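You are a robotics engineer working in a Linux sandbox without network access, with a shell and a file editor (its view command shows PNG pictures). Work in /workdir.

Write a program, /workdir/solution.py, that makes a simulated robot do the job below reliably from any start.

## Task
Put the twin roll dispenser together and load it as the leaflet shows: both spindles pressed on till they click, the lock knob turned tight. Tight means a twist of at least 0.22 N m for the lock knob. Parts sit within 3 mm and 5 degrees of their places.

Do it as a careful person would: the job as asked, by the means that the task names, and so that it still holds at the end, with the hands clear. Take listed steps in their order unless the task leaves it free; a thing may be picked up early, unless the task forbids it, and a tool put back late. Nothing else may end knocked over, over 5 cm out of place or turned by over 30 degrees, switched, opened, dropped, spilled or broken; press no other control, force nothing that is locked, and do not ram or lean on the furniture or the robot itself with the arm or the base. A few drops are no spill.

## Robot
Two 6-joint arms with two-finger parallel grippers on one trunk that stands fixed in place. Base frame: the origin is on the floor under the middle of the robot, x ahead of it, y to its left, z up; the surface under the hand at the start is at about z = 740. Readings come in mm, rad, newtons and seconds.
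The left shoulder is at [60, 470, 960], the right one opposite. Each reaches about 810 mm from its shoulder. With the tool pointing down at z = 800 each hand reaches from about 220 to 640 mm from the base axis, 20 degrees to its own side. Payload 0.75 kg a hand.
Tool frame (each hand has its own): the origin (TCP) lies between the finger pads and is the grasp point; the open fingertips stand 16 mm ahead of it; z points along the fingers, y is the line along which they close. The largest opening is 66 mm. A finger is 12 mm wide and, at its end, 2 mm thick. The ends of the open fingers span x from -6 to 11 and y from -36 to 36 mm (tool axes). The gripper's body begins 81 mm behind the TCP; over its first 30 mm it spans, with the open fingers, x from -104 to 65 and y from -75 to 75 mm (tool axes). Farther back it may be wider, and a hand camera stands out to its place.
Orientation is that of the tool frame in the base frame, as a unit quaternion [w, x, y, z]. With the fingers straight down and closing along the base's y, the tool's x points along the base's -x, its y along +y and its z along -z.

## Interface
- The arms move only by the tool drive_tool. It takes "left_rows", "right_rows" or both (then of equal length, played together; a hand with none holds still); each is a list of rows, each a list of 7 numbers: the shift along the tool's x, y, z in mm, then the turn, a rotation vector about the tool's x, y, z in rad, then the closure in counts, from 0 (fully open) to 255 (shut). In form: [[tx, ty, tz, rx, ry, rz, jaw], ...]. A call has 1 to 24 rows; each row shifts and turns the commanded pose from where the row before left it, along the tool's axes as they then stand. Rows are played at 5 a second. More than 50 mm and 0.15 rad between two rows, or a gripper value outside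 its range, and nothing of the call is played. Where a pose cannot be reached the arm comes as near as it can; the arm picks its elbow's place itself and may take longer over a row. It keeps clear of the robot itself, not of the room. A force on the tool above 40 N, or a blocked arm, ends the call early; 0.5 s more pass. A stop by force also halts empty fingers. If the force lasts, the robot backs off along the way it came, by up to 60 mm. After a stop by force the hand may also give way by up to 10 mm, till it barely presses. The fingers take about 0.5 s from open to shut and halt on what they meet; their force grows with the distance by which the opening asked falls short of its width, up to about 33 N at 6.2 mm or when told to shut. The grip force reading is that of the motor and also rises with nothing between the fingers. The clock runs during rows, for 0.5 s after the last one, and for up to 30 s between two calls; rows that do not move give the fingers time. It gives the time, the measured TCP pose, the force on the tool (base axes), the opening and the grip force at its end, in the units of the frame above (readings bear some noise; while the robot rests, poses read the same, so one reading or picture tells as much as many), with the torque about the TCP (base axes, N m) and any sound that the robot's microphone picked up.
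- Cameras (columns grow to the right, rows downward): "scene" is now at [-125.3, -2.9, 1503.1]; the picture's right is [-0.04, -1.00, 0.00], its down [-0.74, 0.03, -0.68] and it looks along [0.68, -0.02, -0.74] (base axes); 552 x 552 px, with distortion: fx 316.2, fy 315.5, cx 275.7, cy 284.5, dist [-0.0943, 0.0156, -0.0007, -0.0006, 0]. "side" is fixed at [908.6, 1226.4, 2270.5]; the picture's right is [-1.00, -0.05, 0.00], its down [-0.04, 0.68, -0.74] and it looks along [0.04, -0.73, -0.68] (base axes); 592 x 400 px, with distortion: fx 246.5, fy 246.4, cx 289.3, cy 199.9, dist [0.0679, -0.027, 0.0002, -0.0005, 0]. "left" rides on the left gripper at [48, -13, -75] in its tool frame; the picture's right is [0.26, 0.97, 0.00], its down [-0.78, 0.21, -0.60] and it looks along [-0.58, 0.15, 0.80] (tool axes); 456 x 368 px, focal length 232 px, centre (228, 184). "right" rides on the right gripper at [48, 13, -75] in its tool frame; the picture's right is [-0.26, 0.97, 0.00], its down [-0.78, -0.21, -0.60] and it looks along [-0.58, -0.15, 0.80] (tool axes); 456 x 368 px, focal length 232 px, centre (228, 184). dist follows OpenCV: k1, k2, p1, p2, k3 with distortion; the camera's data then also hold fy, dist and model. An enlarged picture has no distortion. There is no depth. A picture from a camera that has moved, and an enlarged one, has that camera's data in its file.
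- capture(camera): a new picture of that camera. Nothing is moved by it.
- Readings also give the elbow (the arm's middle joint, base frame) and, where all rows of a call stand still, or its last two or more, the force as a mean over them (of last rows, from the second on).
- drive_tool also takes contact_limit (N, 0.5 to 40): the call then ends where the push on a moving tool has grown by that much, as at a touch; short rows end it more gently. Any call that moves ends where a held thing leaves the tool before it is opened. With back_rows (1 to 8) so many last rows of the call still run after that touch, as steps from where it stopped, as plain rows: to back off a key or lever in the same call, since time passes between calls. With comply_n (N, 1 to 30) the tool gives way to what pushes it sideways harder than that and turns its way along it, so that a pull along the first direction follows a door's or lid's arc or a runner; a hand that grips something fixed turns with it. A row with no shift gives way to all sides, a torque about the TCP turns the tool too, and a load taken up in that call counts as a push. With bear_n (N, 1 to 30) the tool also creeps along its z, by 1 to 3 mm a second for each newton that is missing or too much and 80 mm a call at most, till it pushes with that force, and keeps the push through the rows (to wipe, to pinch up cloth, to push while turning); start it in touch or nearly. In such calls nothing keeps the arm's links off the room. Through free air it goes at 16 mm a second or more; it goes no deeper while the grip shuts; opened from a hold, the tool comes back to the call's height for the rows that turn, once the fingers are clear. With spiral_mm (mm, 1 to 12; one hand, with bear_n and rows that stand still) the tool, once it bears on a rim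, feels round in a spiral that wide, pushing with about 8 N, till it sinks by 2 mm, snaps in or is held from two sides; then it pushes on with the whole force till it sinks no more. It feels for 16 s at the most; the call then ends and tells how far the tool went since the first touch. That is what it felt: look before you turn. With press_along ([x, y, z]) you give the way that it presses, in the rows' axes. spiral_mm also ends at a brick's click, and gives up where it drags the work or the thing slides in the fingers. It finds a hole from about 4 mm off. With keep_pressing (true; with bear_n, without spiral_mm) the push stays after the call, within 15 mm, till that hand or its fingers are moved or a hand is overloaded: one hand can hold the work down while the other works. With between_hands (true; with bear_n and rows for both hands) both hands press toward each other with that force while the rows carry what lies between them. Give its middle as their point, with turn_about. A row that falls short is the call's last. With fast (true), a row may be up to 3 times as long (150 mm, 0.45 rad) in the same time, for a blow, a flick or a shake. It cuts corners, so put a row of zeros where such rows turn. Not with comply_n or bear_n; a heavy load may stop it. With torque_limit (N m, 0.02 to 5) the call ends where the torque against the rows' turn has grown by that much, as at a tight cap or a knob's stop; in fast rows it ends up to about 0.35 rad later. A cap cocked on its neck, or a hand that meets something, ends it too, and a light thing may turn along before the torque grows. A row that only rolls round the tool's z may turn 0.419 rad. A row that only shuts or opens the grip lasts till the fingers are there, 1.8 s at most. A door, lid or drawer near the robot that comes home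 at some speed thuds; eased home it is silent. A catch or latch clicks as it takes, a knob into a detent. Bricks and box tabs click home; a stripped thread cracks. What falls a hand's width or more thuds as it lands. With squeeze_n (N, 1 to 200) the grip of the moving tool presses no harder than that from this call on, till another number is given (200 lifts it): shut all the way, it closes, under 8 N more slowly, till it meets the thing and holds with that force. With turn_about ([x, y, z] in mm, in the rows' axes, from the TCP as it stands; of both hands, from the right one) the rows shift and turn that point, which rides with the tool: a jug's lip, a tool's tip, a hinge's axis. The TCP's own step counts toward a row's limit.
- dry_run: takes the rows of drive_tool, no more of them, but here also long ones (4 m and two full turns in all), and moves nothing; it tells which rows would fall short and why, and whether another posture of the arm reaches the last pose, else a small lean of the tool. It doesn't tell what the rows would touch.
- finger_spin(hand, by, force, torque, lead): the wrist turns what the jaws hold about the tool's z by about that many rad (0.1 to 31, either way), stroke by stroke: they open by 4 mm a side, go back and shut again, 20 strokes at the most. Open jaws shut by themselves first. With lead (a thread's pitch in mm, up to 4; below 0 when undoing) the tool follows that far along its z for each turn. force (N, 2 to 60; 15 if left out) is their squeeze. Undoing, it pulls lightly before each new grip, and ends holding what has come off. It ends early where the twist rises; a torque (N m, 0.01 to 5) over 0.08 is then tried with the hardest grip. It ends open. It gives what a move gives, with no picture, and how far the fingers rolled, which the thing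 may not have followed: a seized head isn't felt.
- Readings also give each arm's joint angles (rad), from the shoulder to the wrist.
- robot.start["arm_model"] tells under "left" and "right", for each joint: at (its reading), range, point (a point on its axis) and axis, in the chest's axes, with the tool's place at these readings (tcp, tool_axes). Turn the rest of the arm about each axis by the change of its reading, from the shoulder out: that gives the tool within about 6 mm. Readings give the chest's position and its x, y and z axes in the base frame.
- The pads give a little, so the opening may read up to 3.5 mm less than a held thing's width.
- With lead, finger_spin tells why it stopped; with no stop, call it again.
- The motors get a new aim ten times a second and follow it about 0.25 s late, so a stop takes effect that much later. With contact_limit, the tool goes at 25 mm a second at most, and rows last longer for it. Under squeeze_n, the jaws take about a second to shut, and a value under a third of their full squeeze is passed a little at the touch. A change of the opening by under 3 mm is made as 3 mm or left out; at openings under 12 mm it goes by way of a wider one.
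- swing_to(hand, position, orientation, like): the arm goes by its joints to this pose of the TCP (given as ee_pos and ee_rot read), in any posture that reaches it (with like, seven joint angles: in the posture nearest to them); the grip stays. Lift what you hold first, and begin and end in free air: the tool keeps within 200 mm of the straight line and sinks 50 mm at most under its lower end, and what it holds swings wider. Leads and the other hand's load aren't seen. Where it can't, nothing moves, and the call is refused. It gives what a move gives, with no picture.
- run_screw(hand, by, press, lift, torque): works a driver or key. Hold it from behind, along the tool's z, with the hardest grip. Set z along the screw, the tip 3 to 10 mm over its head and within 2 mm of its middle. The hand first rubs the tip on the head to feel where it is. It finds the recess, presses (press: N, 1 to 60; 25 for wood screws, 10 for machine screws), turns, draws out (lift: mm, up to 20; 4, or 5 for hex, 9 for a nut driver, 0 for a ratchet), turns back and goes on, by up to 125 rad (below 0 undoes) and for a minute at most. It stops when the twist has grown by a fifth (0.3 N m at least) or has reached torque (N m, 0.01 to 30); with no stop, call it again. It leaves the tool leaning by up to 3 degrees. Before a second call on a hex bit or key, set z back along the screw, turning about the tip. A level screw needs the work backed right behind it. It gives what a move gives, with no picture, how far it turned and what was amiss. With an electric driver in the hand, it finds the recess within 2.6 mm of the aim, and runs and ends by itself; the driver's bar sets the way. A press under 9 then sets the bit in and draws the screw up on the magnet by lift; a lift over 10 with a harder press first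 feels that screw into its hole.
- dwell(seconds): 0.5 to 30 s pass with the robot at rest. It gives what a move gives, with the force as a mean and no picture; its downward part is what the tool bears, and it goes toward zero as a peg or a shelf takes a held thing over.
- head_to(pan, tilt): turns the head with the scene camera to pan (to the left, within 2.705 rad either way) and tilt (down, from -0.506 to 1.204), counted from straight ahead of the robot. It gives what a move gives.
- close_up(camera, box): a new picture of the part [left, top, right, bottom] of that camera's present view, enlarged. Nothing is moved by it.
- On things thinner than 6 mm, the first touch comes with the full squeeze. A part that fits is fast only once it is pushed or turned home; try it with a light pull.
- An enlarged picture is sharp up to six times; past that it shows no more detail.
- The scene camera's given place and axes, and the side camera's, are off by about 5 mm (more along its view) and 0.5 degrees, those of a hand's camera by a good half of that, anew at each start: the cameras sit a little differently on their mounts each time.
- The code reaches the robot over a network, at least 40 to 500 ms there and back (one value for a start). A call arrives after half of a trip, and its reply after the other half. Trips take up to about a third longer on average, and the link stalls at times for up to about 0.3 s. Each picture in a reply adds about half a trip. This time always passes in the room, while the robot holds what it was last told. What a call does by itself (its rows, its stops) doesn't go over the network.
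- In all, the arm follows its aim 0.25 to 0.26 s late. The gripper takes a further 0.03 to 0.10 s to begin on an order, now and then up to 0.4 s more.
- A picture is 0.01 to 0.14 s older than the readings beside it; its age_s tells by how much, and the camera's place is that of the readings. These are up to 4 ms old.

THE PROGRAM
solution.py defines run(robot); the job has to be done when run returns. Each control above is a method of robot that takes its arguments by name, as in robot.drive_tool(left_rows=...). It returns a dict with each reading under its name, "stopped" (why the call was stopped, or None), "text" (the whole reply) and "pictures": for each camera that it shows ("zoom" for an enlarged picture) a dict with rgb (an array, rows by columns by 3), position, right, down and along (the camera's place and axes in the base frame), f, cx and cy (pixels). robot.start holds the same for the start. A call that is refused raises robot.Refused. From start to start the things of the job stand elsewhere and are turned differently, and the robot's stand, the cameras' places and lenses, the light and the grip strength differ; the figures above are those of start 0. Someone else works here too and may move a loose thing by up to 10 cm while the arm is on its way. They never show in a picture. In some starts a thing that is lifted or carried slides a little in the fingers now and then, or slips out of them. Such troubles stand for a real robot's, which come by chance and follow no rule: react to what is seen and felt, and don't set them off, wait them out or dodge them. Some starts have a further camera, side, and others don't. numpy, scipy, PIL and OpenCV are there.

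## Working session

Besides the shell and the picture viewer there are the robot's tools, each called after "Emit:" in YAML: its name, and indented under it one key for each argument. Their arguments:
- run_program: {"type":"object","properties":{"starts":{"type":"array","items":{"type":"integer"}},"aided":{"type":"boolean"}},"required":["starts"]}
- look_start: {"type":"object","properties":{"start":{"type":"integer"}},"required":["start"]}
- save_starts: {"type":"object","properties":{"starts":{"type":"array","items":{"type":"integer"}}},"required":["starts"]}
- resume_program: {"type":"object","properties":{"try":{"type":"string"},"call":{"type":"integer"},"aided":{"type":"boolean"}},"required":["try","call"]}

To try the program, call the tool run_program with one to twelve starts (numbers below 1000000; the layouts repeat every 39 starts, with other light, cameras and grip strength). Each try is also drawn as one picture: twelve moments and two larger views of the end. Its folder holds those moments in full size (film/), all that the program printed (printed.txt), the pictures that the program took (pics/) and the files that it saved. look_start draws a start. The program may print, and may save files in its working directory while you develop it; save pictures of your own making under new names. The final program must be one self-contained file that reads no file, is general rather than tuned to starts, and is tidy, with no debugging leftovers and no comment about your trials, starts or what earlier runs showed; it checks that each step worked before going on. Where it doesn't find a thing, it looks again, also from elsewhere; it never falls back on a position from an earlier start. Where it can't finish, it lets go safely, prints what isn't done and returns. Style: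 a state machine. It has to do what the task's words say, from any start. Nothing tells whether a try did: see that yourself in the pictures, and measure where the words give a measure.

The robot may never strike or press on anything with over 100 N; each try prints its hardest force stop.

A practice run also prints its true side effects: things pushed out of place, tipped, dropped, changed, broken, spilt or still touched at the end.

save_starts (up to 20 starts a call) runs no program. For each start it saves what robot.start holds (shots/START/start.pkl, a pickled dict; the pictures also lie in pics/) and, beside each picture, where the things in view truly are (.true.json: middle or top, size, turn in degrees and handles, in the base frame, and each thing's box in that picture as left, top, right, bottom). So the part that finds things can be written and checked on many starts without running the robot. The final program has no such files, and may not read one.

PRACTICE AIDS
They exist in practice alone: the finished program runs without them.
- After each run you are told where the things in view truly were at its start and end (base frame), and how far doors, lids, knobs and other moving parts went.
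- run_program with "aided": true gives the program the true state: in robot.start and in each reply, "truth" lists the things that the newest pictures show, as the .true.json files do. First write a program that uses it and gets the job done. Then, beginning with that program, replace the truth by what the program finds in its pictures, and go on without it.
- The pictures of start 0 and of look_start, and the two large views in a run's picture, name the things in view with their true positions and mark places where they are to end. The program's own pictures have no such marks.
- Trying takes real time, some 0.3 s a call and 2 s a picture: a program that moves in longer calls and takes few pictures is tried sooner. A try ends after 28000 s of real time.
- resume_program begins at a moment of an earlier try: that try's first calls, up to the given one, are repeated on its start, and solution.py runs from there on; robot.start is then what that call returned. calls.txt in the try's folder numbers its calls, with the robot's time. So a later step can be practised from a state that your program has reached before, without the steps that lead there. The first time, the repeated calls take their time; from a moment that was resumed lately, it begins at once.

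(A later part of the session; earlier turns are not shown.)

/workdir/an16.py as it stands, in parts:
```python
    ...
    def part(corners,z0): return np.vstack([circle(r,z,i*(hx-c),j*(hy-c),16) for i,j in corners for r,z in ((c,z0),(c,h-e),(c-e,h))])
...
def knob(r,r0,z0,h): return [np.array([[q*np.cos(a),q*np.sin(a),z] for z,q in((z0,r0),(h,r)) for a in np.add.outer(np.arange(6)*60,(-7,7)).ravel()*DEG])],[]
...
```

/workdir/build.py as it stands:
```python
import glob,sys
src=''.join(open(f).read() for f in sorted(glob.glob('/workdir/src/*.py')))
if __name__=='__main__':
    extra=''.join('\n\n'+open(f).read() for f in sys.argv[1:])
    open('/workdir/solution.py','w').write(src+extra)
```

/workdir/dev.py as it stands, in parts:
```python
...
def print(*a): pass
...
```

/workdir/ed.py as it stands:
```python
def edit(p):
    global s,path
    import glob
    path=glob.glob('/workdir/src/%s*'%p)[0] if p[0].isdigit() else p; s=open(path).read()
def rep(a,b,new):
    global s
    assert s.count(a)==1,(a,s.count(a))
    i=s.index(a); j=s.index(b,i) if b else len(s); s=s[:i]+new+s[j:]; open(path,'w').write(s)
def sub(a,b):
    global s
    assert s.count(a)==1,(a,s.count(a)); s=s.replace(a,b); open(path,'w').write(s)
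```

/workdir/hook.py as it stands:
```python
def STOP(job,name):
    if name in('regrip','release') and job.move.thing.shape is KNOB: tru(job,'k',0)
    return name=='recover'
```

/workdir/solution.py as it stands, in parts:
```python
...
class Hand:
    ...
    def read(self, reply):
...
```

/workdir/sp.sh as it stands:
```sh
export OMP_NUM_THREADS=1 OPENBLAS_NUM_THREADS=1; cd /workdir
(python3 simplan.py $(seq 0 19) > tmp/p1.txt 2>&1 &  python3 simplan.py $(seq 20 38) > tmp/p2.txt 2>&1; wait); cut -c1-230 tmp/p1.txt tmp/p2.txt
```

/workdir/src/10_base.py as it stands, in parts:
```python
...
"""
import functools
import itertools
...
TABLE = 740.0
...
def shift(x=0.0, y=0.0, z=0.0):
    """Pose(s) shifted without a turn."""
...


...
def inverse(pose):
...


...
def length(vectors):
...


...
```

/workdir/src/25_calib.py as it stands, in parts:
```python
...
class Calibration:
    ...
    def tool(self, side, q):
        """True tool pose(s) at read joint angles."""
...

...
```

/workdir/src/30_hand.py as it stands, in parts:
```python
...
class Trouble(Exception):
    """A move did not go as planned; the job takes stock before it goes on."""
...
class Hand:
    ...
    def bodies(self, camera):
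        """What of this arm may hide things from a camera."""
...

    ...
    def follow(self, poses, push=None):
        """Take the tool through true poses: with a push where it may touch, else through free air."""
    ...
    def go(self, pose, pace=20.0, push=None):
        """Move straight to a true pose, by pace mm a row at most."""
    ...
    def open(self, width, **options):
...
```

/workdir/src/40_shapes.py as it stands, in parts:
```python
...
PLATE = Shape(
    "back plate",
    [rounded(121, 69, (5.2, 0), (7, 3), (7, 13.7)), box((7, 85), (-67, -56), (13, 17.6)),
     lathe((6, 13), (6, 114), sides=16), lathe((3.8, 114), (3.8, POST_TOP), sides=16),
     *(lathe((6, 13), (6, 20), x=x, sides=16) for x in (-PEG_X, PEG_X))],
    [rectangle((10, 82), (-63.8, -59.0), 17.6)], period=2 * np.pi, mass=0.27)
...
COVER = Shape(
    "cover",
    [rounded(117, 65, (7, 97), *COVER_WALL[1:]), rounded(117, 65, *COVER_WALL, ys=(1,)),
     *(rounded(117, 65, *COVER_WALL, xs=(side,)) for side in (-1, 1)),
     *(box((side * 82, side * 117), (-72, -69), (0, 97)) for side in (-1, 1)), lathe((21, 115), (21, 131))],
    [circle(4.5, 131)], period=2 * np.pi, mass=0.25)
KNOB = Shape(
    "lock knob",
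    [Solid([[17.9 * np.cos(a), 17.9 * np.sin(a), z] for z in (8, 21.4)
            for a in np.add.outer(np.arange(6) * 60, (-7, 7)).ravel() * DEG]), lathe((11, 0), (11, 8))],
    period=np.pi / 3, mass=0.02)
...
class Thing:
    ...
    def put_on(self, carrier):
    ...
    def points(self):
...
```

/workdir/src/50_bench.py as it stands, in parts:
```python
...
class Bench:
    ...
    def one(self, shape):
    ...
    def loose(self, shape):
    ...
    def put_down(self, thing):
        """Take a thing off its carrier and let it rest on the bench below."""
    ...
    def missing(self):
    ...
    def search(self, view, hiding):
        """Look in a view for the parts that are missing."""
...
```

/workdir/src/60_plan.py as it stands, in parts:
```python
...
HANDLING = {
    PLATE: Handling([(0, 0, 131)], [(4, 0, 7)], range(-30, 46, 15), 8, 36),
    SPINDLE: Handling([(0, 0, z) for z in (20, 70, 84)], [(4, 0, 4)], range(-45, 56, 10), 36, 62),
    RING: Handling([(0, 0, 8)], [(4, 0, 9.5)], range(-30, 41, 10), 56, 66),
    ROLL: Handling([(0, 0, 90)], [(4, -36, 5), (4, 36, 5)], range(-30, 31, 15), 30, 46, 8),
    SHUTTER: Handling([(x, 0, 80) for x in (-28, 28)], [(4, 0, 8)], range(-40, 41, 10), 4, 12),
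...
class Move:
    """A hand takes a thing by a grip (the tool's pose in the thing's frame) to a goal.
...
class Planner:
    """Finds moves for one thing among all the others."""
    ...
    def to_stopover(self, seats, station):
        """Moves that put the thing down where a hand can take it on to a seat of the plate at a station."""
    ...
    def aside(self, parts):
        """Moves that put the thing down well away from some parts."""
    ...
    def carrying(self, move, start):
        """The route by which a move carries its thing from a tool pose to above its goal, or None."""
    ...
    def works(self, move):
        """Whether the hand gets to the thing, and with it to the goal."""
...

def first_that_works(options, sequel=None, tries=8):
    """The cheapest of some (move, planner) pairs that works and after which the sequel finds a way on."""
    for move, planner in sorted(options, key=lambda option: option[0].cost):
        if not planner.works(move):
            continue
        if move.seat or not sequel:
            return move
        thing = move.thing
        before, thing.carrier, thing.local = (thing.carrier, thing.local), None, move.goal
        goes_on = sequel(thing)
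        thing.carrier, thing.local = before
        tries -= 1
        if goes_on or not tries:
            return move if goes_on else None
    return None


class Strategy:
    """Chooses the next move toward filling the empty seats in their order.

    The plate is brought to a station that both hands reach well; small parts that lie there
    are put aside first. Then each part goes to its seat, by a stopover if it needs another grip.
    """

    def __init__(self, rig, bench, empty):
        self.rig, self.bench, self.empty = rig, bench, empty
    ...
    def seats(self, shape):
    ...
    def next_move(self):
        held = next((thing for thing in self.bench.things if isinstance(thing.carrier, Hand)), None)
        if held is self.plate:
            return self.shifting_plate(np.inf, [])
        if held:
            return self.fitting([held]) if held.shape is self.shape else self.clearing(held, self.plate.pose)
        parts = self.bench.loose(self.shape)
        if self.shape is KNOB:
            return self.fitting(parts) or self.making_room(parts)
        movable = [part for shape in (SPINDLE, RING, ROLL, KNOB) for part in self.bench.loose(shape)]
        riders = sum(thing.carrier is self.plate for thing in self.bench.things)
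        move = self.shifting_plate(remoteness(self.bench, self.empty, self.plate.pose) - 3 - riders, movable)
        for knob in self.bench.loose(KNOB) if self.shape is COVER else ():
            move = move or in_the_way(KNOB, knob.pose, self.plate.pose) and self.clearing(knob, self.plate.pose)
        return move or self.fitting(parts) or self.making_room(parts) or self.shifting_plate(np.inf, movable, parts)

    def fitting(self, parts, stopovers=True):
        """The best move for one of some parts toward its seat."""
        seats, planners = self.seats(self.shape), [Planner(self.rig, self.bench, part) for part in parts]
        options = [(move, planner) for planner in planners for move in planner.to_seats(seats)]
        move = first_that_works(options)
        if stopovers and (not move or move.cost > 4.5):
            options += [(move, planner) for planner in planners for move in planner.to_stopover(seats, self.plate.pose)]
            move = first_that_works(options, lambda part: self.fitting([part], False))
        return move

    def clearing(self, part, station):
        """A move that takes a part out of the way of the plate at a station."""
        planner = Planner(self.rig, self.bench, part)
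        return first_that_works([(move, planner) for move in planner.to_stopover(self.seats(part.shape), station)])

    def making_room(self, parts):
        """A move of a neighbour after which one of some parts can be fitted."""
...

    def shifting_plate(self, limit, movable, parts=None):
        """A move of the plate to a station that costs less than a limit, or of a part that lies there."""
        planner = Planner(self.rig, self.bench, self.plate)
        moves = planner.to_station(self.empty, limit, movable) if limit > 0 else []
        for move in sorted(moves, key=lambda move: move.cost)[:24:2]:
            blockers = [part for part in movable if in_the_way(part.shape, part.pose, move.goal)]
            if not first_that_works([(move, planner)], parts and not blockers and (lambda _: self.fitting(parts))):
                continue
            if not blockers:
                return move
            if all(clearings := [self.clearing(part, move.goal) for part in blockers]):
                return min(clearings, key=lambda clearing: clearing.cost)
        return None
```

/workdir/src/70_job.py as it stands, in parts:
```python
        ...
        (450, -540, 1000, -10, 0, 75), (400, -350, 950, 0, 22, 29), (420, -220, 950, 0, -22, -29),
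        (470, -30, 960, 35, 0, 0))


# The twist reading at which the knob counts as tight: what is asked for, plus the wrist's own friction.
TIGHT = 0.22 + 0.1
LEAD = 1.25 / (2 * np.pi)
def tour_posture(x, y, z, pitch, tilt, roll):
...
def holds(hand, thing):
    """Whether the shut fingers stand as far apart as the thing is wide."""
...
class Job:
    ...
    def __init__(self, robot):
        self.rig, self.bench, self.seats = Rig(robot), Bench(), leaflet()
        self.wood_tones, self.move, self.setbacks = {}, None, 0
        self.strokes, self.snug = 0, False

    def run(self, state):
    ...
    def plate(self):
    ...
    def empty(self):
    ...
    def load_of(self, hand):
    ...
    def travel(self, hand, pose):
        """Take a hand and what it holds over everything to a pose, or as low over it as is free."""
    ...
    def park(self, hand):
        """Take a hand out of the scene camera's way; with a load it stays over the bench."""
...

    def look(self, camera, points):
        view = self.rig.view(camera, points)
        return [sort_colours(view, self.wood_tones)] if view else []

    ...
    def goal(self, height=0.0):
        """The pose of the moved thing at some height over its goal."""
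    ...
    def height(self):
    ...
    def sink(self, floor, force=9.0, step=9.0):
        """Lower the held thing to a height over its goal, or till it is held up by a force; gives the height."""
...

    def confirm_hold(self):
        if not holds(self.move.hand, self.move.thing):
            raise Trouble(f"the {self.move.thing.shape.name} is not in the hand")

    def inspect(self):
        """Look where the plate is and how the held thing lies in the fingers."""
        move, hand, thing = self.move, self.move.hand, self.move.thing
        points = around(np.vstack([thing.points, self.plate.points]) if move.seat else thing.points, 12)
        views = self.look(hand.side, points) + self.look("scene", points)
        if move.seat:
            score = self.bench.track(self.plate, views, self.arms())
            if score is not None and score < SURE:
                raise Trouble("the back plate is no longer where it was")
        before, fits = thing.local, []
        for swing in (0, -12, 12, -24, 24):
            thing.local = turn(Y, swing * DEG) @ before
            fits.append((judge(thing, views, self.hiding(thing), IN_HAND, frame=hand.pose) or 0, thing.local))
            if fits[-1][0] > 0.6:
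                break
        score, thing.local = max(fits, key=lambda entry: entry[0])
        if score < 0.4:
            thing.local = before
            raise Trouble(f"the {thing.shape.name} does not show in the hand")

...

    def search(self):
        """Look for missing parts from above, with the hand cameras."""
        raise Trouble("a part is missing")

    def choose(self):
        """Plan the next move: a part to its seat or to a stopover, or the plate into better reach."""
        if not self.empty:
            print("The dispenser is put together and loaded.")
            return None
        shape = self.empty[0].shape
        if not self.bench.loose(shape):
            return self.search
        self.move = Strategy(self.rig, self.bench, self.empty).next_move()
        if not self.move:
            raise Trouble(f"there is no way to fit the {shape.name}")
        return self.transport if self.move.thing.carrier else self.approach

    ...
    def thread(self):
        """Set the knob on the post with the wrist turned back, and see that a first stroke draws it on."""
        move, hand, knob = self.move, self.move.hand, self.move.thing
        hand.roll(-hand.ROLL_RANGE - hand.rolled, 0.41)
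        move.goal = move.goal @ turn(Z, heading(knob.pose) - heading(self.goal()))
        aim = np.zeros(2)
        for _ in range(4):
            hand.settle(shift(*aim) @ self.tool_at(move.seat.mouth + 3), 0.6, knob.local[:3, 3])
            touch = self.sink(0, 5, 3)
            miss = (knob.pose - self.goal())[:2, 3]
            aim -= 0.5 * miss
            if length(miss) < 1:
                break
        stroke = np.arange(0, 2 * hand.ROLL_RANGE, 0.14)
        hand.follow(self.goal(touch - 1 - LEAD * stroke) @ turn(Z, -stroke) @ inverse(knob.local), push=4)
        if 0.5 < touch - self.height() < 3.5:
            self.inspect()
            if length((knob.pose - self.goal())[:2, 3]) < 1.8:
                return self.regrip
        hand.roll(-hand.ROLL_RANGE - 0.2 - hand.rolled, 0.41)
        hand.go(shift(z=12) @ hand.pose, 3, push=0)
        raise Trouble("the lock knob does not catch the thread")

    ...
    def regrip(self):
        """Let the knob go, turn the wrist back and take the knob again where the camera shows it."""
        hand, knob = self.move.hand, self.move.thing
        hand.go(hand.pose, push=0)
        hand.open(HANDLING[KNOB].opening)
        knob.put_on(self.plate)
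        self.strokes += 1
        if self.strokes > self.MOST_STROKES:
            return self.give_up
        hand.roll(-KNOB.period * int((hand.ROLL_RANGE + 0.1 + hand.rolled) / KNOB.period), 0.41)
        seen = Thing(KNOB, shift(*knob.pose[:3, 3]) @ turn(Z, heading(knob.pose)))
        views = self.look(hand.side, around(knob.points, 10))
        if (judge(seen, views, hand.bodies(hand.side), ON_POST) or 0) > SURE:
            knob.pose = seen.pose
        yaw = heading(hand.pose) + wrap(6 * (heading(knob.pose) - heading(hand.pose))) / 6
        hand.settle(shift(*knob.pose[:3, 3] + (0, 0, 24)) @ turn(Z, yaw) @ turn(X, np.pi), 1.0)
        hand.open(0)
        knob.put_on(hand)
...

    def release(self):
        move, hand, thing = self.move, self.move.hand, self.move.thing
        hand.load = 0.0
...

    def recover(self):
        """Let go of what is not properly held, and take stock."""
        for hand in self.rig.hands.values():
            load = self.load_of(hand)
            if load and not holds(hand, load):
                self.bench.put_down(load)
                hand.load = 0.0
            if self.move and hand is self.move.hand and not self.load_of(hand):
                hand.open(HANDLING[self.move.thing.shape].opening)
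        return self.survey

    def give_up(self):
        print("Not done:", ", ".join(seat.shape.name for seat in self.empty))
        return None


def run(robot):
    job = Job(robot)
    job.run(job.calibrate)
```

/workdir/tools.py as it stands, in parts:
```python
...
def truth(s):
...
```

```bash
cd /workdir && cat src/45_vision.py src/20_view.py src/25_calib.py
```

```text
# ------------------------------------------------------------------- vision

# Colours as ln(red / green), ln(blue / green) and ln(brightness), each counted
# from that of the wood: the mean, then the spread.
COLOURS = (
    ("wood", (0, 0, -0.1), (0.05, 0.08, 0.4)),
    ("shade", (0.08, -0.12, -0.5), (0.08, 0.14, 0.4)),
    (PLATE, (-0.18, 0.25, 0.4), (0.04, 0.06, 0.28)),
    (SPINDLE, (-0.21, 0.32, -0.2), (0.05, 0.07, 0.28)),
    (RING, (0.55, -0.4, 0.0), (0.15, 0.25, 0.45)),
    (ROLL, (-0.04, 0.29, 0.3), (0.06, 0.06, 0.35)),
    (SHUTTER, (0.03, -0.85, 0.0), (0.1, 0.2, 0.45)),
    (SHUTTER, (-0.04, -0.35, 0.35), (0.06, 0.15, 0.2)),
    (BLOCK, (0.15, -0.25, -0.2), (0.07, 0.12, 0.35)),
    (COVER, (-0.55, 0.6, 0.0), (0.18, 0.15, 0.4)),
    (KNOB, (-0.14, 0.27, -1.1), (0.08, 0.1, 0.35)),
)
SURE = 0.5
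ON_BENCH = np.array([20, 20, 0, 0, 0, 0.3])
ANYHOW = np.array([5, 5, 8, 0.08, 0.08, 0.05])
ON_POST = np.array([2, 2, 2, 0, 0, 0.1])
IN_HAND = np.array([3, 0.5, 3, 0.01, 0.08, 0.01])


def tones(rgb):
    level = np.log(rgb.astype(np.float32) + 4)
    return np.dstack([np.minimum(level[..., 0] - level[..., 1], 0.9),
                      np.maximum(level[..., 2] - level[..., 1], -1.3),
                      np.log(rgb.mean(2, dtype=np.float32) + 4)])


def sort_colours(view, wood_tones):
    """Give a view the chance of each colour at each pixel. wood_tones keeps each camera's wood."""
    rgb = cv2.GaussianBlur(view.rgb, (0, 0), 0.8)
    tone, wood = tones(rgb), looks_wooden(rgb)
    if wood.mean() > 0.15 or view.camera not in wood_tones:
        wood_tones[view.camera] = np.percentile(tone[wood], (50, 70), axis=0)[(0, 0, 1), (0, 1, 2)] - (0, 0, 0.05)
    tone -= wood_tones[view.camera]
    chances = {}
    for key, mean, spread in COLOURS:
        distance = np.square((tone - np.float32(mean)) / np.float32(spread)).sum(2)
        chances[key] = chances.get(key, 0) + (1 + distance / 6) ** -5
    total = sum(chances.values()) + 1e-3
    view.colours = {key: value / total for key, value in chances.items()}
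    view.colours[PLATE] += 0.8 * view.colours[SPINDLE]
    view.colours[SPINDLE] += 0.45 * view.colours[KNOB]
    return view


def sample(view, image, points):
    """An image's values where a grid of points shows."""
    pixels = view.project(points).astype(np.float32)
    return cv2.remap(image, pixels[..., 0], pixels[..., 1], cv2.INTER_LINEAR, borderMode=cv2.BORDER_REPLICATE)


def first_hit(view, bodies, points):
    """How far in front of each point its line of sight meets a body; -inf if it meets none."""
    rays = unit(points - view.eye)
    entry = np.full(len(points), np.inf)
    for pose, solid in bodies:
        entry = np.minimum(entry, solid.entry((view.eye - pose[:3, 3]) @ pose[:3, :3], rays @ pose[:3, :3]))
    return length(points - view.eye) - entry


def silhouette(view, bodies):
    mask = np.zeros(view.size[::-1], np.uint8)
    for pose, solid in bodies:
        pixels = np.clip(view.project(carry(pose, solid.points)), -1e4, 1e4)
        cv2.fillConvexPoly(mask, cv2.convexHull(pixels.round().astype(np.int32)), 1)
    return mask


def outline(view, thing, hiding=(), spacing=2.0):
    """Points on a thing's visible edges, the way out of it across the line of sight, and which are of holes."""
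    loops = []
    for pose, solid in thing.bodies:
        corners = carry(pose, solid.points)
        rays = unit(corners - view.eye)
        ahead = unit(rays.mean(0))
        across = unit(np.cross(ahead, [0.3, 0.5, 0.8]))
        flat = rays @ np.c_[across, np.cross(ahead, across)] / np.maximum(rays @ ahead, 0.02)[:, None]
        loops.append((corners[cv2.convexHull(np.float32(flat * 500), returnPoints=False)[:, 0]], False))
    for hole in thing.shape.holes:
        mouth = carry(thing.pose, hole)
        if unit(np.cross(mouth[1] - mouth[0], mouth[2] - mouth[1])) @ unit(view.eye - mouth[0]) > 0.3:
            loops.append((mouth, True))
    parts = [(*along_loop(loop, spacing), hole) for loop, hole in loops]
    points, directions = (np.vstack([part[i] for part in parts]) for i in (0, 1))
    holes = np.concatenate([np.full(len(part[0]), part[2]) for part in parts])
    outward = unit(np.cross(directions, points - view.eye))
    own = first_hit(view, thing.bodies, points + outward * ~holes[:, None])
    keep = np.where(holes, own < 1, np.isinf(own)) & (view.local(points)[:, 2] > 20)
    keep &= view.shows(view.project(points), 3)
    hiding = [*hiding, *((thing.pose @ pose, solid) for pose, solid in thing.companions)]
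    for step in (-1.5, 1.5):
        keep[keep] = first_hit(view, hiding, points[keep] + step * outward[keep]) < 1
    return points[keep], outward[keep], holes[keep]


def find_edges(view, shape, points, outward, holes, reach):
    """How far out the true edge lies from each outline point, and how clear it is (0 to 1)."""
    pixel = np.median(view.local(points)[:, 2]) / view.f
    step = max(pixel / 2, reach / 20)
    rim = int(np.ceil(max(2 * pixel, reach / 4, 0.8) / step))
    count = int(np.ceil(reach / step)) + rim
    offsets = np.arange(-count, count + 1) * step
    lines = points[:, None] + offsets[:, None] * outward[:, None]
    aside = unit(np.cross(outward, points - view.eye))[:, None] * max(pixel, 0.6)
    image = view.rgb.astype(np.float32)
    colour = sum(sample(view, image, lines + side * aside) for side in (-1, 0, 1)) / 3
    colour = gaussian_filter1d(colour, 1.2, axis=1)
    own = gaussian_filter1d(sample(view, view.colours[shape], lines), rim / 3, axis=1)
    here, inside, outside = slice(rim, -rim), slice(0, -2 * rim), slice(2 * rim, None)
    slope = length(np.gradient(colour, axis=1))[:, here]
    level = colour.mean(2) + 20
    contrast = length(colour[:, inside] - colour[:, outside]) / (level[:, inside] + level[:, outside])
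    fitting = np.where(holes[:, None], np.clip(3 * np.log(level[:, inside] / level[:, outside]), 0, 1),
                       (0.2 + own[:, inside]) * (1.2 - own[:, outside]) / 1.44)
    peaks = (slope >= np.roll(slope, 1, 1)) & (slope >= np.roll(slope, -1, 1))
    merit = (peaks * np.sqrt(slope) * fitting * np.exp(-(offsets[here] / reach) ** 2))[:, 1:-1]
    row, best = np.arange(len(points)), merit.argmax(1) + 1
    fine = np.clip(peak_offset(*(slope[row, best + k] for k in (-1, 0, 1))), -0.5, 0.5)
    clear = np.minimum(contrast[row, best] / 0.15, 1) * np.minimum(2 * fitting[row, best], 1) * peaks[row, best]
    return offsets[here][best] + fine * step, clear, np.full(len(points), np.hypot(0.25, 0.4 * pixel))


def fit(thing, views, hiding, spread, frame=None, reaches=(8, 4, 2, 1.5)):
    """Move a thing until its outline lies on the edges in the views.

    spread tells how far it may be shifted and turned in the axes of frame (by
    default the base axes at its middle). Gives the share of the visible outline
    that lies on an edge, and that outline's length.
    """
    frame = shift(*thing.middle) if frame is None else frame
    moved, before = np.zeros(6), thing.pose
    for reach in reaches:
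        rows, found = [], []
        for view in views:
            points, outward, holes = outline(view, thing, hiding)
            if len(points) >= 5:
                found.append(find_edges(view, thing.shape, points, outward, holes, reach))
                normals = outward @ frame[:3, :3]
                rows.append(np.c_[normals, np.cross(carry(inverse(frame), points), normals)] * spread)
        if not rows:
            return 0.0, 0.0
        rows, (misses, clear, noise) = np.vstack(rows), np.hstack(found)
        step = np.zeros(6)
        for scale in (2, 1, 0.5, 0.25, 0.25):
            left = (misses - rows @ step) / np.maximum(scale * reach, 1.5 * noise)
            weight = 0.15 * clear / (noise * (1 + left ** 2)) ** 2
            step = np.linalg.solve(rows.T * weight @ rows + np.eye(6), rows.T * weight @ misses - moved)
        moved += step
        thing.pose = frame @ nudge(step * spread) @ inverse(frame) @ thing.pose
    if not thing.shape.period:
        thing.pose = thing.pose @ turn(Z, -heading(inverse(before) @ thing.pose))
    on_edge = abs(misses - rows @ step) < 2.2 * noise
    return float((np.minimum(2 * clear, 1) * on_edge).mean()), 2.0 * len(misses)


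def likeness(views, thing, hiding):
    """How well colours and dark holes bear out a thing's outline: 1 at best, 0 for no sign of it."""
    marks = []
    for view in views:
        points, outward, holes = outline(view, thing, hiding)
        if len(points):
            pairs = points[:, None] + outward[:, None] * np.array([[-1.7], [2.2]])
            own = sample(view, view.colours[thing.shape], pairs)
            level = np.log(sample(view, view.rgb, pairs).mean(2) + 10)
            marks += [(own[:, 0] - own[:, 1])[~holes], np.clip(4 * (level[:, 0] - level[:, 1]), 0, 1)[holes]]
    return float(np.concatenate(marks).mean()) if marks else 0.0


def guesses(view, shape, companions, seed):
    """For each way of resting, the thing near a seed point that the colours suit best."""
    size = shape.high - shape.low
    margin = np.clip(size[:2].max() / 14, 3, 10)
    steps = np.arange(-size[:2].max() / 3 - 8, size[:2].max() / 3 + 8, margin * 0.8)
    shifts = np.stack(np.meshgrid(steps, steps, [0]), -1).reshape(-1, 3)
    colour = cv2.GaussianBlur(view.colours[shape], (0, 0), 0.3 * margin * view.f / length(seed - view.eye))
    for rest in shape.rests:
        period = shape.period if abs(rest[2, 2]) > 0.5 else 2 * np.pi
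        middle = carry(rest, shape.middle[None])[0]
        place = hit_level(view.eye, seed - view.eye, TABLE + min(middle[2], 10 if shape is PLATE else 60))
        ranked = []
        for yaw in np.arange(0, period + 1e-3, 2.4 * margin / size.max()):
            thing = Thing(shape, shift(*place[:2], TABLE) @ turn(Z, yaw) @ rest, companions)
            points, outward, holes = outline(view, thing, spacing=size.max() / 16)
            if (~holes).sum() > 8:
                inside, outside = (sample(view, colour, (points + side * margin * outward)[~holes] + shifts[:, None])
                                   for side in (-0.7, 0.7))
                scores = (inside - outside).mean(1)
                thing.pose = shift(*shifts[scores.argmax()]) @ thing.pose
                ranked.append((scores.max(), thing))
        if ranked:
            yield max(ranked, key=lambda entry: entry[0])[1]


def half_turn(thing):
    pivot = shift(*thing.middle)
    return Thing(thing.shape, pivot @ turn(Z, np.pi) @ inverse(pivot) @ thing.pose, thing.companions)


def two_ways(thing):
    """Whether a thing differs from itself turned by half on the bench."""
    return thing.shape.period > np.pi or lies(thing.pose)


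def judge(thing, views, hiding, spread=ON_BENCH, **options):
    """Fit a thing to the views; gives how sure it is to be there (0 to 1), or None if too little of it shows."""
    support, seen = fit(thing, views, hiding, spread, **options)
    if seen < 0.5 * length(thing.shape.high - thing.shape.low):
        return None
    return (support + likeness(views, thing, hiding)) / 2


def find(view, shape, known, hiding, region, companions=()):
    """Look in a region (a mask) of a view for one more thing of a shape; gives it or None."""
    taken = silhouette(view, hiding + bodies_of(thing for thing in known if thing.shape is not PLATE))
    mask = np.uint8((view.colours[shape] > 0.5) & region & (cv2.dilate(taken, np.ones((5, 5))) == 0))
    hiding = hiding + bodies_of(known)
    radius = length(shape.high - shape.low) / 2
    best, best_score = None, SURE
    for _ in range(8):
        depth = cv2.distanceTransform(np.pad(mask, 1), cv2.DIST_L2, 3)[1:-1, 1:-1]
        if depth.max() < 2.5 or best_score > 0.7:
            break
        peak = np.array(np.unravel_index(depth.argmax(), depth.shape)[::-1])
        span = radius * view.f / view.local(hit_level(view.eye, view.rays(peak), TABLE))[2]
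        core = np.argwhere(depth > 0.45 * depth.max())[:, ::-1]
        seed = core[length(core - peak) <= span].mean(0)
        for spot in (seed, peak):
            cv2.circle(mask, tuple(int(value) for value in spot), int(0.7 * span) + 3, 0, -1)
        for guess in guesses(view, shape, companions, hit_level(view.eye, view.rays(seed), TABLE)):
            for thing in [guess, half_turn(guess)] if two_ways(guess) else [guess]:
                score = judge(thing, [view], hiding, reaches=(radius / 10 + 3, 5, 3, 2)) or 0
                score *= min(1, len(outline(view, thing, hiding)[0]) / (1.2 * radius))
                if score > best_score and not any(overlap(thing, other) for other in known):
                    best, best_score = thing, score
    return best


def overlap(one, other):
    """Whether two things on the bench would stand in each other."""
    if {one.shape, other.shape} == {SHUTTER, BLOCK}:
        return False
    hulls = [cv2.convexHull(np.float32(thing.points[:, :2])) for thing in (one, other)]
    return cv2.intersectConvexConvex(*hulls)[0] > 0.25 * min(map(cv2.contourArea, hulls))


# -------------------------------------------------------------------- views

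def picture_pose(picture):
    """The camera's pose as the robot gives it: x right, y down, z along the view."""
    u, _, v = np.linalg.svd(np.array([picture["right"], picture["down"], picture["along"]]).T)
    return make_pose(u @ v, picture["position"])


class View:
    """An undistorted picture together with its camera's pose."""

    def __init__(self, camera, picture, pose):
        self.camera, self.pose = camera, pose
        self.rgb = np.ascontiguousarray(picture["rgb"][..., :3])
        self.f = picture["f"]
        self.centre = np.array([picture["cx"], picture["cy"]]) - 0.5
        self.size = np.array(self.rgb.shape[1::-1])
        self.colours = None

    @property
    def eye(self):
        return self.pose[:3, 3]

    def local(self, points):
        return (points - self.eye) @ self.pose[:3, :3]

    def project(self, points):
        local = self.local(points)
        return self.f * local[..., :2] / np.maximum(local[..., 2:], 1e-3) + self.centre

    def shows(self, pixels, border=0):
        return ((pixels >= border) & (pixels <= self.size - 1 - border)).all(-1)

    def rays(self, pixels):
        flat = (pixels - self.centre) / self.f
        return np.concatenate([flat, np.ones_like(flat[..., :1])], -1) @ self.pose[:3, :3].T


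def hit_level(eye, rays, height):
    return eye + rays * (height - eye[2]) / rays[..., 2:]


def looks_wooden(rgb):
    return cv2.inRange(cv2.cvtColor(rgb, cv2.COLOR_RGB2HSV), (9, 45, 35), (28, 185, 255)) > 0


class BenchMap:
    """The bench top seen from above at 1 mm a pixel; rows run along x, columns along y."""

    ORIGIN = np.array([150.0, -850.0])
    SHAPE = (800, 1700)
    PATCH = 18

    def __init__(self, views):
        self.rgb = np.zeros(self.SHAPE + (3,), np.uint8)
        self.seen = np.zeros(self.SHAPE, bool)
        grain, wood = np.zeros(self.SHAPE, np.float32), np.zeros(self.SHAPE, bool)
        for view in views:
            rgb, seen = self.flatten(view)
            new = seen & ~self.seen
            view_grain, view_wood = self.grain_of(rgb, seen)
            self.rgb[new], grain[new], wood[new] = rgb[new], view_grain[new], view_wood[new]
            self.seen |= seen
        self.grain, self.wood = grain, wood
        eye = views[0].eye
        cx, cy = (eye[:2] - self.ORIGIN)[::-1] + 0.5
        self.view = View("scene", {"rgb": self.rgb, "f": eye[2] - TABLE, "cx": cx, "cy": cy},
                         make_pose([[0, 1, 0], [1, 0, 0], [0, 0, -1]], eye))

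    @classmethod
    def flatten(cls, view):
        """A view thrown onto the bench top, and where it reaches."""
        lens = np.array([[view.f, 0, view.centre[0]], [0, view.f, view.centre[1]], [0, 0, 1]])
        corner = np.r_[cls.ORIGIN, TABLE] - view.eye
        warp = lens @ view.pose[:3, :3].T @ np.c_[[0, 1, 0], [1, 0, 0], corner]
        size, flags = cls.SHAPE[::-1], cv2.WARP_INVERSE_MAP
        rgb = cv2.warpPerspective(view.rgb, warp, size, flags=flags | cv2.INTER_LINEAR)
        inner = np.pad(np.ones(view.size[::-1] - 6, np.uint8), 3)
        seen = cv2.warpPerspective(inner, warp, size, flags=flags | cv2.INTER_NEAREST) > 0
        rows, columns = np.ogrid[:cls.SHAPE[0], :cls.SHAPE[1]]
        return rgb, seen & (warp[2, 0] * columns + warp[2, 1] * rows + warp[2, 2] > 0)

    @staticmethod
    def grain_of(rgb, seen):
        """Fine brightness pattern of the bare wood, and where bare wood shows."""
        wood = (looks_wooden(cv2.blur(rgb, (3, 3))) & seen).astype(np.uint8)
        square = np.ones((5, 5), np.uint8)
        wood = cv2.erode(cv2.morphologyEx(wood, cv2.MORPH_CLOSE, square), square)
        weight = wood.astype(np.float32)
        level = np.log(rgb.sum(2, dtype=np.float32) + 10) * weight
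        fine, coarse = (cv2.GaussianBlur(level, (0, 0), s) / (cv2.GaussianBlur(weight, (0, 0), s) + 1e-6)
                        for s in (1.0, 4.0))
        return (fine - coarse) * weight, wood > 0

    def match(self, view, reach):
        """Pixels of a view and the bench points that they show, found by the grain."""
        grain, wood = self.grain_of(*self.flatten(view))
        half, edge = self.PATCH, self.PATCH + reach
        whole = cv2.blur(wood.astype(np.float32), (2 * half + 1,) * 2) > 0.95
        spots = np.argwhere(whole[edge:-edge:12, edge:-edge:12]) * 12 + edge
        ground = np.c_[spots + self.ORIGIN, np.full(len(spots), TABLE)]
        spots = spots[length(ground - view.eye) < 2.0 * (view.eye[2] - TABLE)]
        shown, found = [], []
        for row, column in spots[::len(spots) // 160 + 1]:
            score = cv2.matchTemplate(
                self.grain[row - edge:row + edge + 1, column - edge:column + edge + 1],
                grain[row - half:row + half + 1, column - half:column + half + 1], cv2.TM_CCOEFF_NORMED)
            i, j = np.unravel_index(score.argmax(), score.shape)
            if score[i, j] > 0.6 and 0 < min(i, j) and max(i, j) < 2 * reach:
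                offset = [i + peak_offset(*score[i - 1:i + 2, j]), j + peak_offset(*score[i, j - 1:j + 2])]
                shown.append([row, column])
                found.append(np.add([row, column], offset) - reach)
        if len(shown) < 40:
            return None
        shown, found = np.array(shown, float), np.array(found)
        _, agree = cv2.findHomography(shown, found, cv2.RANSAC, 1.0 + reach / 20)
        if agree is None or agree.sum() < 40:
            return None
        shown, found = (np.c_[p + self.ORIGIN, np.full(len(p), TABLE)][agree.ravel() > 0]
                        for p in (shown, found))
        return view.project(shown), found

    def locate(self, view):
        """Correct a view's pose by the grain; gives the matches, or None."""
        matches = None
        for reach in (48, 6, 3):
            matches = self.match(view, reach)
            if matches is None:
                return None
            start = view.pose

            def misses(step):
                view.pose = start @ nudge(step)
                return (view.project(matches[1]) - matches[0]).ravel()

            misses(least_squares(misses, np.zeros(6), loss="soft_l1", f_scale=0.3,
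                                 x_scale=[1, 1, 1, 0.005, 0.005, 0.005]).x)
        return matches


def peak_offset(before, top, after):
    """Where a parabola through three samples peaks, from the middle one."""
    return 0.5 * (before - after) / np.minimum(before - 2 * top + after, -1e-9)


# -------------------------------------------------------------- calibration

class Calibration:
    """How far the cameras and the arms truly are from where they are read.

    The scene camera has a pose error. Each arm has a mount error, an offset in
    each joint and a pose error of its camera. All of them are fitted to the
    bench grain as the hand cameras see it from several postures.
    """

    SCENE_SPREAD = np.array([4, 4, 6, 0.008, 0.008, 0.008])
    ARM_SPREAD = np.array([4, 4, 4, 0.008, 0.008, 1e-4,
                           0.02, 0.015, 0.015, 0.04, 0.04, 0.04,
                           2.5, 2.5, 2.5, 0.004, 0.004, 0.004])

    def __init__(self):
        self.sightings = []
        self.adopt(np.zeros(42))

    def adopt(self, values):
        self.values = values
        self.scene = nudge(values[:6] * self.SCENE_SPREAD)
        self.mount, self.offsets, self.camera = {}, {}, {}
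        for side, part in zip(SIDES, values[6:].reshape(2, -1) * self.ARM_SPREAD):
            place = shift(*shoulder(side))
            self.mount[side] = place @ nudge(part[:6]) @ inverse(place)
            self.offsets[side] = part[6:12]
            self.camera[side] = nudge(part[12:])

    def tool(self, side, q):
        """True tool pose(s) at read joint angles."""
        return self.mount[side] @ tool_pose(side, q + self.offsets[side])

    def joints(self, side, pose):
        """Joint readings at which the tool truly has this pose."""
        return joints_for(side, inverse(self.mount[side]) @ pose) - self.offsets[side]

    def camera_pose(self, camera, given, q=None):
        """True pose of a camera whose pose is given as read."""
        if camera == "scene":
            return given @ self.scene
        return self.tool(camera, q) @ inverse(tool_pose(camera, q)) @ given @ self.camera[camera]

    def add(self, view, given, q, matches, scene_pose):
        """Note the grain matches of a hand view against a map drawn from scene_pose."""
        pixels, points = (m[::len(m) // 50 + 1] for m in matches)
        self.sightings.append((view.camera, q, inverse(tool_pose(view.camera, q)) @ given,
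                               (pixels - view.centre) / view.f, carry(inverse(scene_pose), points)))

    def solve(self, scene_given):
        """Fit all errors to the sightings; gives what is left of them, in pixels."""
        def misses(values):
            self.adopt(values)
            scene = self.camera_pose("scene", scene_given)
            out = [values]
            for side, q, on_tool, flat, rays in self.sightings:
                points = hit_level(scene[:3, 3], rays @ scene[:3, :3].T, TABLE)
                local = carry(inverse(self.tool(side, q) @ on_tool @ self.camera[side]), points)
                out.append(((local[:, :2] / local[:, 2:] - flat) * 500).ravel())
            return np.concatenate(out)

        fit = least_squares(misses, self.values, max_nfev=5)
        fit = least_squares(misses, fit.x, loss="soft_l1", f_scale=2.0, max_nfev=4)
        return np.median(abs(misses(fit.x)[42:])) / 2
```

View /workdir/start0/pics/000_scene.png

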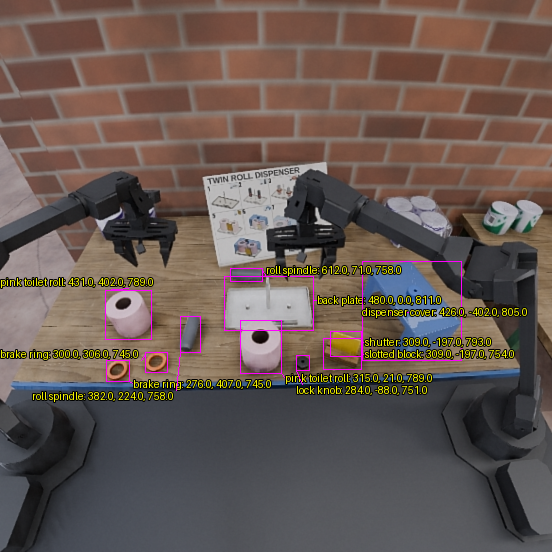

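```bash
cd /workdir && cat > e.py <<'EOF'
from ed import *
edit('70')
rep('''    def search(self):''','''    def choose(self):''','''    def search(self):
        """Look for missing parts from above, with the hand cameras."""
        bench = self.bench
        self.searched = True
        for hand in [hand for hand in self.rig.hands.values() if not self.load_of(hand)]:
            for x, y, *attitude in OUTLOOKS:
                if bench.missing():
                    self.travel(hand, self.rig.calibration.tool(hand.side, tour_posture(x, y, *attitude)))
                    bench.search(self.look(hand.side)[0], hand.bodies(hand.side))
            self.park(hand)
        for shape in (PLATE, self.empty[0].shape):
            if not bench.loose(shape):
                raise Trouble(f"the {shape.name} does not show")
        return self.choose

''')
sub('''        (470, -30, 960, 35, 0, 0))

''','''        (470, -30, 960, 35, 0, 0))
# Postures from which a hand camera looks behind things.
OUTLOOKS = ((400, -560, 1020, 0, 0, 0), (560, -520, 1000, 15, 0, 0), (560, -250, 1000, 15, 0, 0),
            (480, -60, 1000, 25, 0, 0), (360, -220, 1020, 0, 0, 0))
''')
sub('''    def look(self, camera, points):''','''    def look(self, camera, points=None):''')
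sub('''        self.strokes, self.snug = 0, False
''','''        self.searched, self.strokes, self.snug = False, 0, False
''')
sub('''        shape = self.empty[0].shape
        if not self.bench.loose(shape):
            return self.search
''','''        if self.strokes:
            return self.revisit
        shape = self.empty[0].shape
        if not self.bench.loose(shape) or (self.bench.missing() and not self.searched):
            return self.search
''')
sub('''        if 0.5 < touch - self.height() < 3.5:
            self.inspect()
            if length((knob.pose - self.goal())[:2, 3]) < 1.8:
                return self.regrip
''','''        if 0.5 < touch - self.height() < 3.5:
            self.strokes = 1
            self.inspect()
            if length((knob.pose - self.goal())[:2, 3]) < 1.8:
                return self.regrip
        self.strokes = 0
''')
sub('''    def release(self):
''','''    def revisit(self):
        """Come back to the knob that is on the post but not yet tight."""
        self.travel(self.move.hand, self.goal(35) @ self.move.grip)
        return self.regrip

    def release(self):
        """Open the fingers and note where the thing now is."""
''')
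rep('''    def recover(self):''','''def run(robot):''','''    def recover(self):
        """Let go of what is not properly held or must not be lifted, and take stock."""
        if self.move:
            hand, thing = self.move.hand, self.move.thing
            if thing.carrier is hand and self.strokes:
                thing.put_on(self.plate)
            elif thing.carrier is hand and not holds(hand, thing):
                self.bench.put_down(thing)
            if not self.load_of(hand):
                self.let_go()
        return self.survey

    def give_up(self):
        """Put down what is held, take the hands away and tell what is left."""
        print("Not done:", ", ".join(seat.shape.name for seat in self.empty) + ".")
        with contextlib.suppress(Trouble):
            self.recover()
            if self.move and self.load_of(self.move.hand):
                self.set_down()
            for hand in self.rig.hands.values():
                self.park(hand)
        return None


''')
sub('''        move, hand, thing = self.move, self.move.hand, self.move.thing
        hand.load = 0.0
        hand.go(hand.pose, push=0)
        hand.open(HANDLING[thing.shape].opening)
        thing.put_on(self.plate if move.seat else None)
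''','''        move, thing = self.move, self.move.thing
        self.let_go()
        thing.put_on(self.plate if move.seat else None)
''')
sub('''        hand.go(hand.pose, push=0)
        hand.open(HANDLING[KNOB].opening)
        knob.put_on(self.plate)
''','''        self.let_go()
        knob.put_on(self.plate)
''')
sub('''    def confirm_hold(self):''','''    def let_go(self):
        hand = self.move.hand
        hand.load = 0.0
        hand.go(hand.pose, push=0)
        hand.open(HANDLING[self.move.thing.shape].opening)

    def set_down(self):
        """Carry the held thing to a free spot, if there is a way, and lower it there until it rests."""
        hand, thing = self.move.hand, self.move.thing
        planner = Planner(self.rig, self.bench, thing)
        if move := first_that_works([(move, planner) for move in planner.aside([])]):
            hand.follow(planner.carrying(move, hand.pose))
        self.move = Move(0, hand, thing, inverse(thing.local), shift(z=TABLE - thing.points[:, 2].min()) @ thing.pose, 0)
        self.sink(-2)
        self.release()

    def confirm_hold(self):''')
edit('10')
sub('import functools','import contextlib\nimport functools')
EOF
python3 e.py; python3 simplan.py 11; python3 plotplan.py 11
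```

```text
11 9s [R<3 540,630] [s<4 450,397] [P>5 390,60 90°] s< s< r< r< R< R< Sh> C> FAIL there is no way to fit the lock knob
11 9s [R<3 540,630] [s<4 450,397] [P>5 390,60 90°] s< s< r< r< R< R< Sh> C> FAIL there is no way to fit the lock knob
```

View /workdir/tmp/a.png

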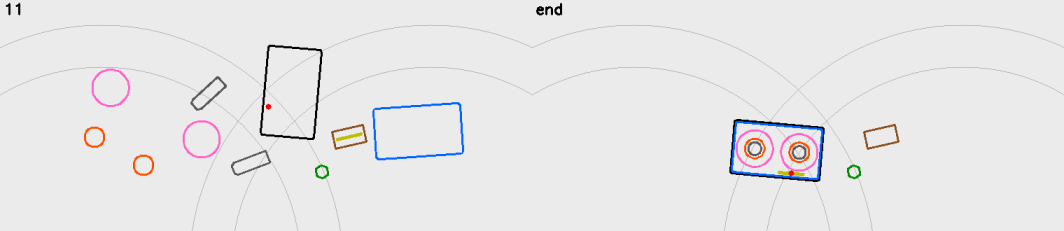

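```bash
cd /workdir && cat > e.py <<'EOF'
from ed import *
edit('60')
rep('''def first_that_works(''','''class Strategy:''','''@contextlib.contextmanager
def supposing(thing, local, carrier=None):
    """Plan as if a thing stood somewhere else."""
    before, thing.carrier, thing.local = (thing.carrier, thing.local), carrier, local
    yield
    thing.carrier, thing.local = before


def first_that_works(options, sequel=None, tries=8):
    """The cheapest of some (move, planner) pairs that works and after which the sequel finds a way on."""
    for move, planner in sorted(options, key=lambda option: option[0].cost):
        if not planner.works(move):
            continue
        if move.seat or not sequel:
            return move
        with supposing(move.thing, move.goal):
            goes_on = sequel(move.thing)
        tries -= 1
        if goes_on or not tries:
            return move if goes_on else None
    return None


''')
rep('''        for knob in self.bench.loose(KNOB) if self.shape is COVER else ():''','''    def fitting(self''','''        if self.shape is COVER and not move and not self.knob_follows():
            move = (self.clearing(self.bench.one(KNOB), self.plate.pose, lambda _: self.knob_follows())
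                    or self.shifting_plate(np.inf, movable, lambda _: self.fitting(parts) and self.knob_follows()))
        return (move or self.fitting(parts) or self.making_room(parts)
                or self.shifting_plate(np.inf, movable, lambda _: self.fitting(parts)))

    def knob_follows(self):
        """Whether the knob can still be fitted once the cover is on and the plate cannot be moved any more."""
        with supposing(self.bench.one(COVER), self.empty[0].pose, self.plate):
            return not self.bench.one(KNOB) or Strategy(self.rig, self.bench, self.empty[1:]).next_move()

''')
sub('''    def clearing(self, part, station):''','''    def clearing(self, part, station, sequel=None):''')
sub('''        return first_that_works([(move, planner) for move in planner.to_stopover(self.seats(part.shape), station)])''',
'''        moves = planner.to_stopover(self.seats(part.shape), station)
        return first_that_works([(move, planner) for move in moves], sequel, 3)''')
sub('''    def shifting_plate(self, limit, movable, parts=None):''','''    def shifting_plate(self, limit, movable, sequel=None):''')
sub('''parts and not blockers and (lambda _: self.fitting(parts))):''','''None if blockers else sequel):''')
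EOF
python3 e.py; python3 - <<'EOF'
import tools,numpy as np
L=[]
for k in range(39):
    for t in tools.truth(k):
        if 'leaflet' in t['name']: L.append([*t['centre'][:2],t['foot_top_z'][1],*t['size'][:2],t['yaw']])
L=np.array(L); print(len(L),L.min(0),L.max(0))
EOF
bash sp.sh
```

```text
2 [ 720. -220. 1005.  420.  193. -106.] [ 782.  -72. 1005.  420.  193.  -83.]
0 17s [R<3 315,570] [k<5 420,660] [P>5 315,60 0°] s< [s<5 521,524] s< r< r< R< R< Sh> C> k<
1 13s [R<3 330,495] [s<4 379,675] [k<4 585,525] [P<7 360,30 -170°] s< s<3 r< r< R< R< Sh> C> k<
2 15s [r<3 555,600] [s<4 450,533] [P>15 420,135 0°] s< s< r< r< R< R< [P< 405,-30 9°] Sh> C> k>
3 20s [R<3 330,480] [s<4 420,608] [s<4 495,533] [P>14 375,120 9°] s< s< r< r< R< R< [P>3 420,-570 49°] Sh> C> k>
4 8s [P<19 495,540 0°] s< [s>4 375,-127] s< r< r< R< [P<5 360,-75 -9°] R< Sh> C> k>
5 11s [R<3 465,645] [P<15 480,165 -20°] s< [s<4 319,525] s< r< r< R< [P<8 375,-90 -159°] R< Sh> C> k>
6 15s [r<3 495,540] [P>15 375,45 0°] [s>5 329,-183] s> [s>8 386,-614] s> r< r< R< [k>3 390,-615] [P>7 375,-90 170°] [R<5 465,180] R< Sh> C> k>
7 15s [r<3 480,555] [s<4 308,480] [P>43 330,15 -9°] s< [s<5 284,626] s< r< r< R< [R<7 330,360] R< Sh> C> k>
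8 11s [r>3 375,-645] [R<3 420,585] [P>15 345,15 -170°] s< s> r< r> R< R< Sh> C> k>
9 10s [P<18 435,510 0°] s< [s>4 345,-157] s< r< r< R< [R<5 420,180] R< [P<7 450,-60 -119°] Sh> C> k>
10 10s [r<3 480,660] [s>4 439,-585] [P<8 345,15 0°] s> s< r< r< R< R< Sh> C> k>
11 10s [R<3 540,630] [s<4 450,397] [P>5 390,60 90°] s< s< r< r< R< R< Sh> [k<6 435,660] C> k<
12 24s [r<3 570,435] [R<3 480,525] [r>3 375,-645] [s>4 269,-596] [P>11 330,15 0°] s> s< r< r> R< R< Sh> C> k>
13 12s [P<16 525,510 0°] s< s< r< r< [R<5 330,75] R< [P<5 390,-30 130°] [R<5 345,435] R< [P> 390,-555 0°] Sh> C> k>
14 19s [R<3 615,480] [r<3 525,615] [P>17 405,150 80°] s> s< r< r< R< [R<5 465,450] R< [P< 405,-90 0°] Sh> C> k>
15 18s [s<4 439,344] [s<4 435,578] [P>15 405,60 40°] s< s< r< r< [R<5 465,525] R< [k>3 465,-630] [P<4 360,-90 40°] [R<5 465,450] R< Sh> C> k>
16 11s [r<3 435,510] [s<4 424,690] [P>7 345,15 -170°] s< s< r< r> R< [R<5 450,315] R< Sh> C> k>
17 10s [k<6 465,510] [P>5 390,15 49°] s<3 [s<4 439,344] s< r< r< R< R< [P< 345,30 40°] Sh> C> k<
18 11s [k<3 420,645] [s<4 329,581] [P<4 375,45 -100°] s< [s<4 304,524] s< r< r< R< R< Sh> C> k<
19 10s [P<18 600,465 9°] s< [s>5 375,-142] s< r< r< R< R< [P<3 375,0 0°] Sh> C> k>
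20 11s [R<3 435,465] [s<4 450,367] [P>4 345,15 -20°] s< [s<7 274,359] s<3 r< r< R< R< Sh> C> k>
21 7s [r<3 480,585] [P>7 330,15 9°] s<3 [s>7 439,-585] s>3 r< r< R< R< Sh> C> k>
22 14s [r<3 480,570] [r<3 570,465] [P>17 375,105 0°] s> [P<16 375,75 -180°] s> r< r< R< [P>7 375,-90 -180°] [R<5 495,465] R< Sh> C> k>
23 12s [s<4 424,359] [s<4 450,548] [P>6 330,30 89°] s< s< r< r< R< R< Sh> C> k>
24 16s [r<3 540,435] [r<3 465,660] [s<4 299,529] [P>3 330,15 0°] s< s< r< r< R< R< Sh> C> k>
25 11s [r<3 540,495] [s<4 424,359] [P>4 330,-15 0°] s< [s<5 330,548] s< r< r> R< R< Sh> C> k>
26 8s [s<4 439,329] [P>6 345,15 90°] s<4 [s<5 274,630] s< r< r<^ R< R< Sh> C> k>
27 6s [s<4 439,570] [P>3 345,15 0°] s< s>3 r< r< R< R< Sh> C> k>
28 8s [r<3 495,510] [P>6 345,15 99°] s< [s<5 284,574] s< r< r<^ R< [R<5 300,360] R< Sh> C> [k>4 525,-420] k>
29 10s [r<3 465,615] [P>15 375,60 -30°] [s<5 364,600] [P<5 330,15 -150°] s< s< r< r< R< R< Sh> C> k>
30 12s [R<3 510,495] [s<4 420,578] [P>15 375,45 -9°] s< s>3 r< r< R< [P>8 375,-90 -180°] R< Sh> C> k>
31 12s [s<4 424,585] [s>4 416,-300] [P>10 345,15 140°] s< s> r< r< R< [R<5 405,330] R< Sh> C> k>
32 16s [r>3 405,-285] [k<3 420,435] [s<4 439,555] [P>9 330,60 0°] s< [s<11 409,585] s<4 r< r> R< R< Sh> C> k<
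33 13s [r<3 465,330] [k>3 525,-570] [s<4 435,578] [P<6 345,15 -110°] s< s< r< r< R< R< Sh> C> k>
34 8s [s<4 424,645] [P<6 345,15 99°] s< [s<5 284,356] s< r< r<^ R< R< Sh> C> k>
35 15s [r<4 480,510] [s<4 405,593] [P>15 435,135 0°] s< s< r< r< R< [P<6 405,-45 -90°] [R<5 435,240] R< Sh> C> k>
36 19s [r<3 540,435] [r<3 435,585] [R<4 360,375] [P>21 450,135 -20°] s< [s<10 360,548] s< r< r< R< R< [P<3 435,-90 -49°] Sh> C> k>
37 12s [s<4 424,600] [P>15 360,90 9°] [k>3 510,-315] [s>4 409,-675] [P<10 345,15 170°] s< s>4 r< r<^ R< R< Sh> C> k>
38 8s [P<14 480,600 0°] s< s<3 r< r< R< R< [P<6 480,-90 -59°] Sh> C> k>
```

```bash
cd /workdir && echo "" > hook.py && python3 build.py dev.py && python3 -c "import ast;ast.parse(open('solution.py').read())"
```

```text
(no output)
```

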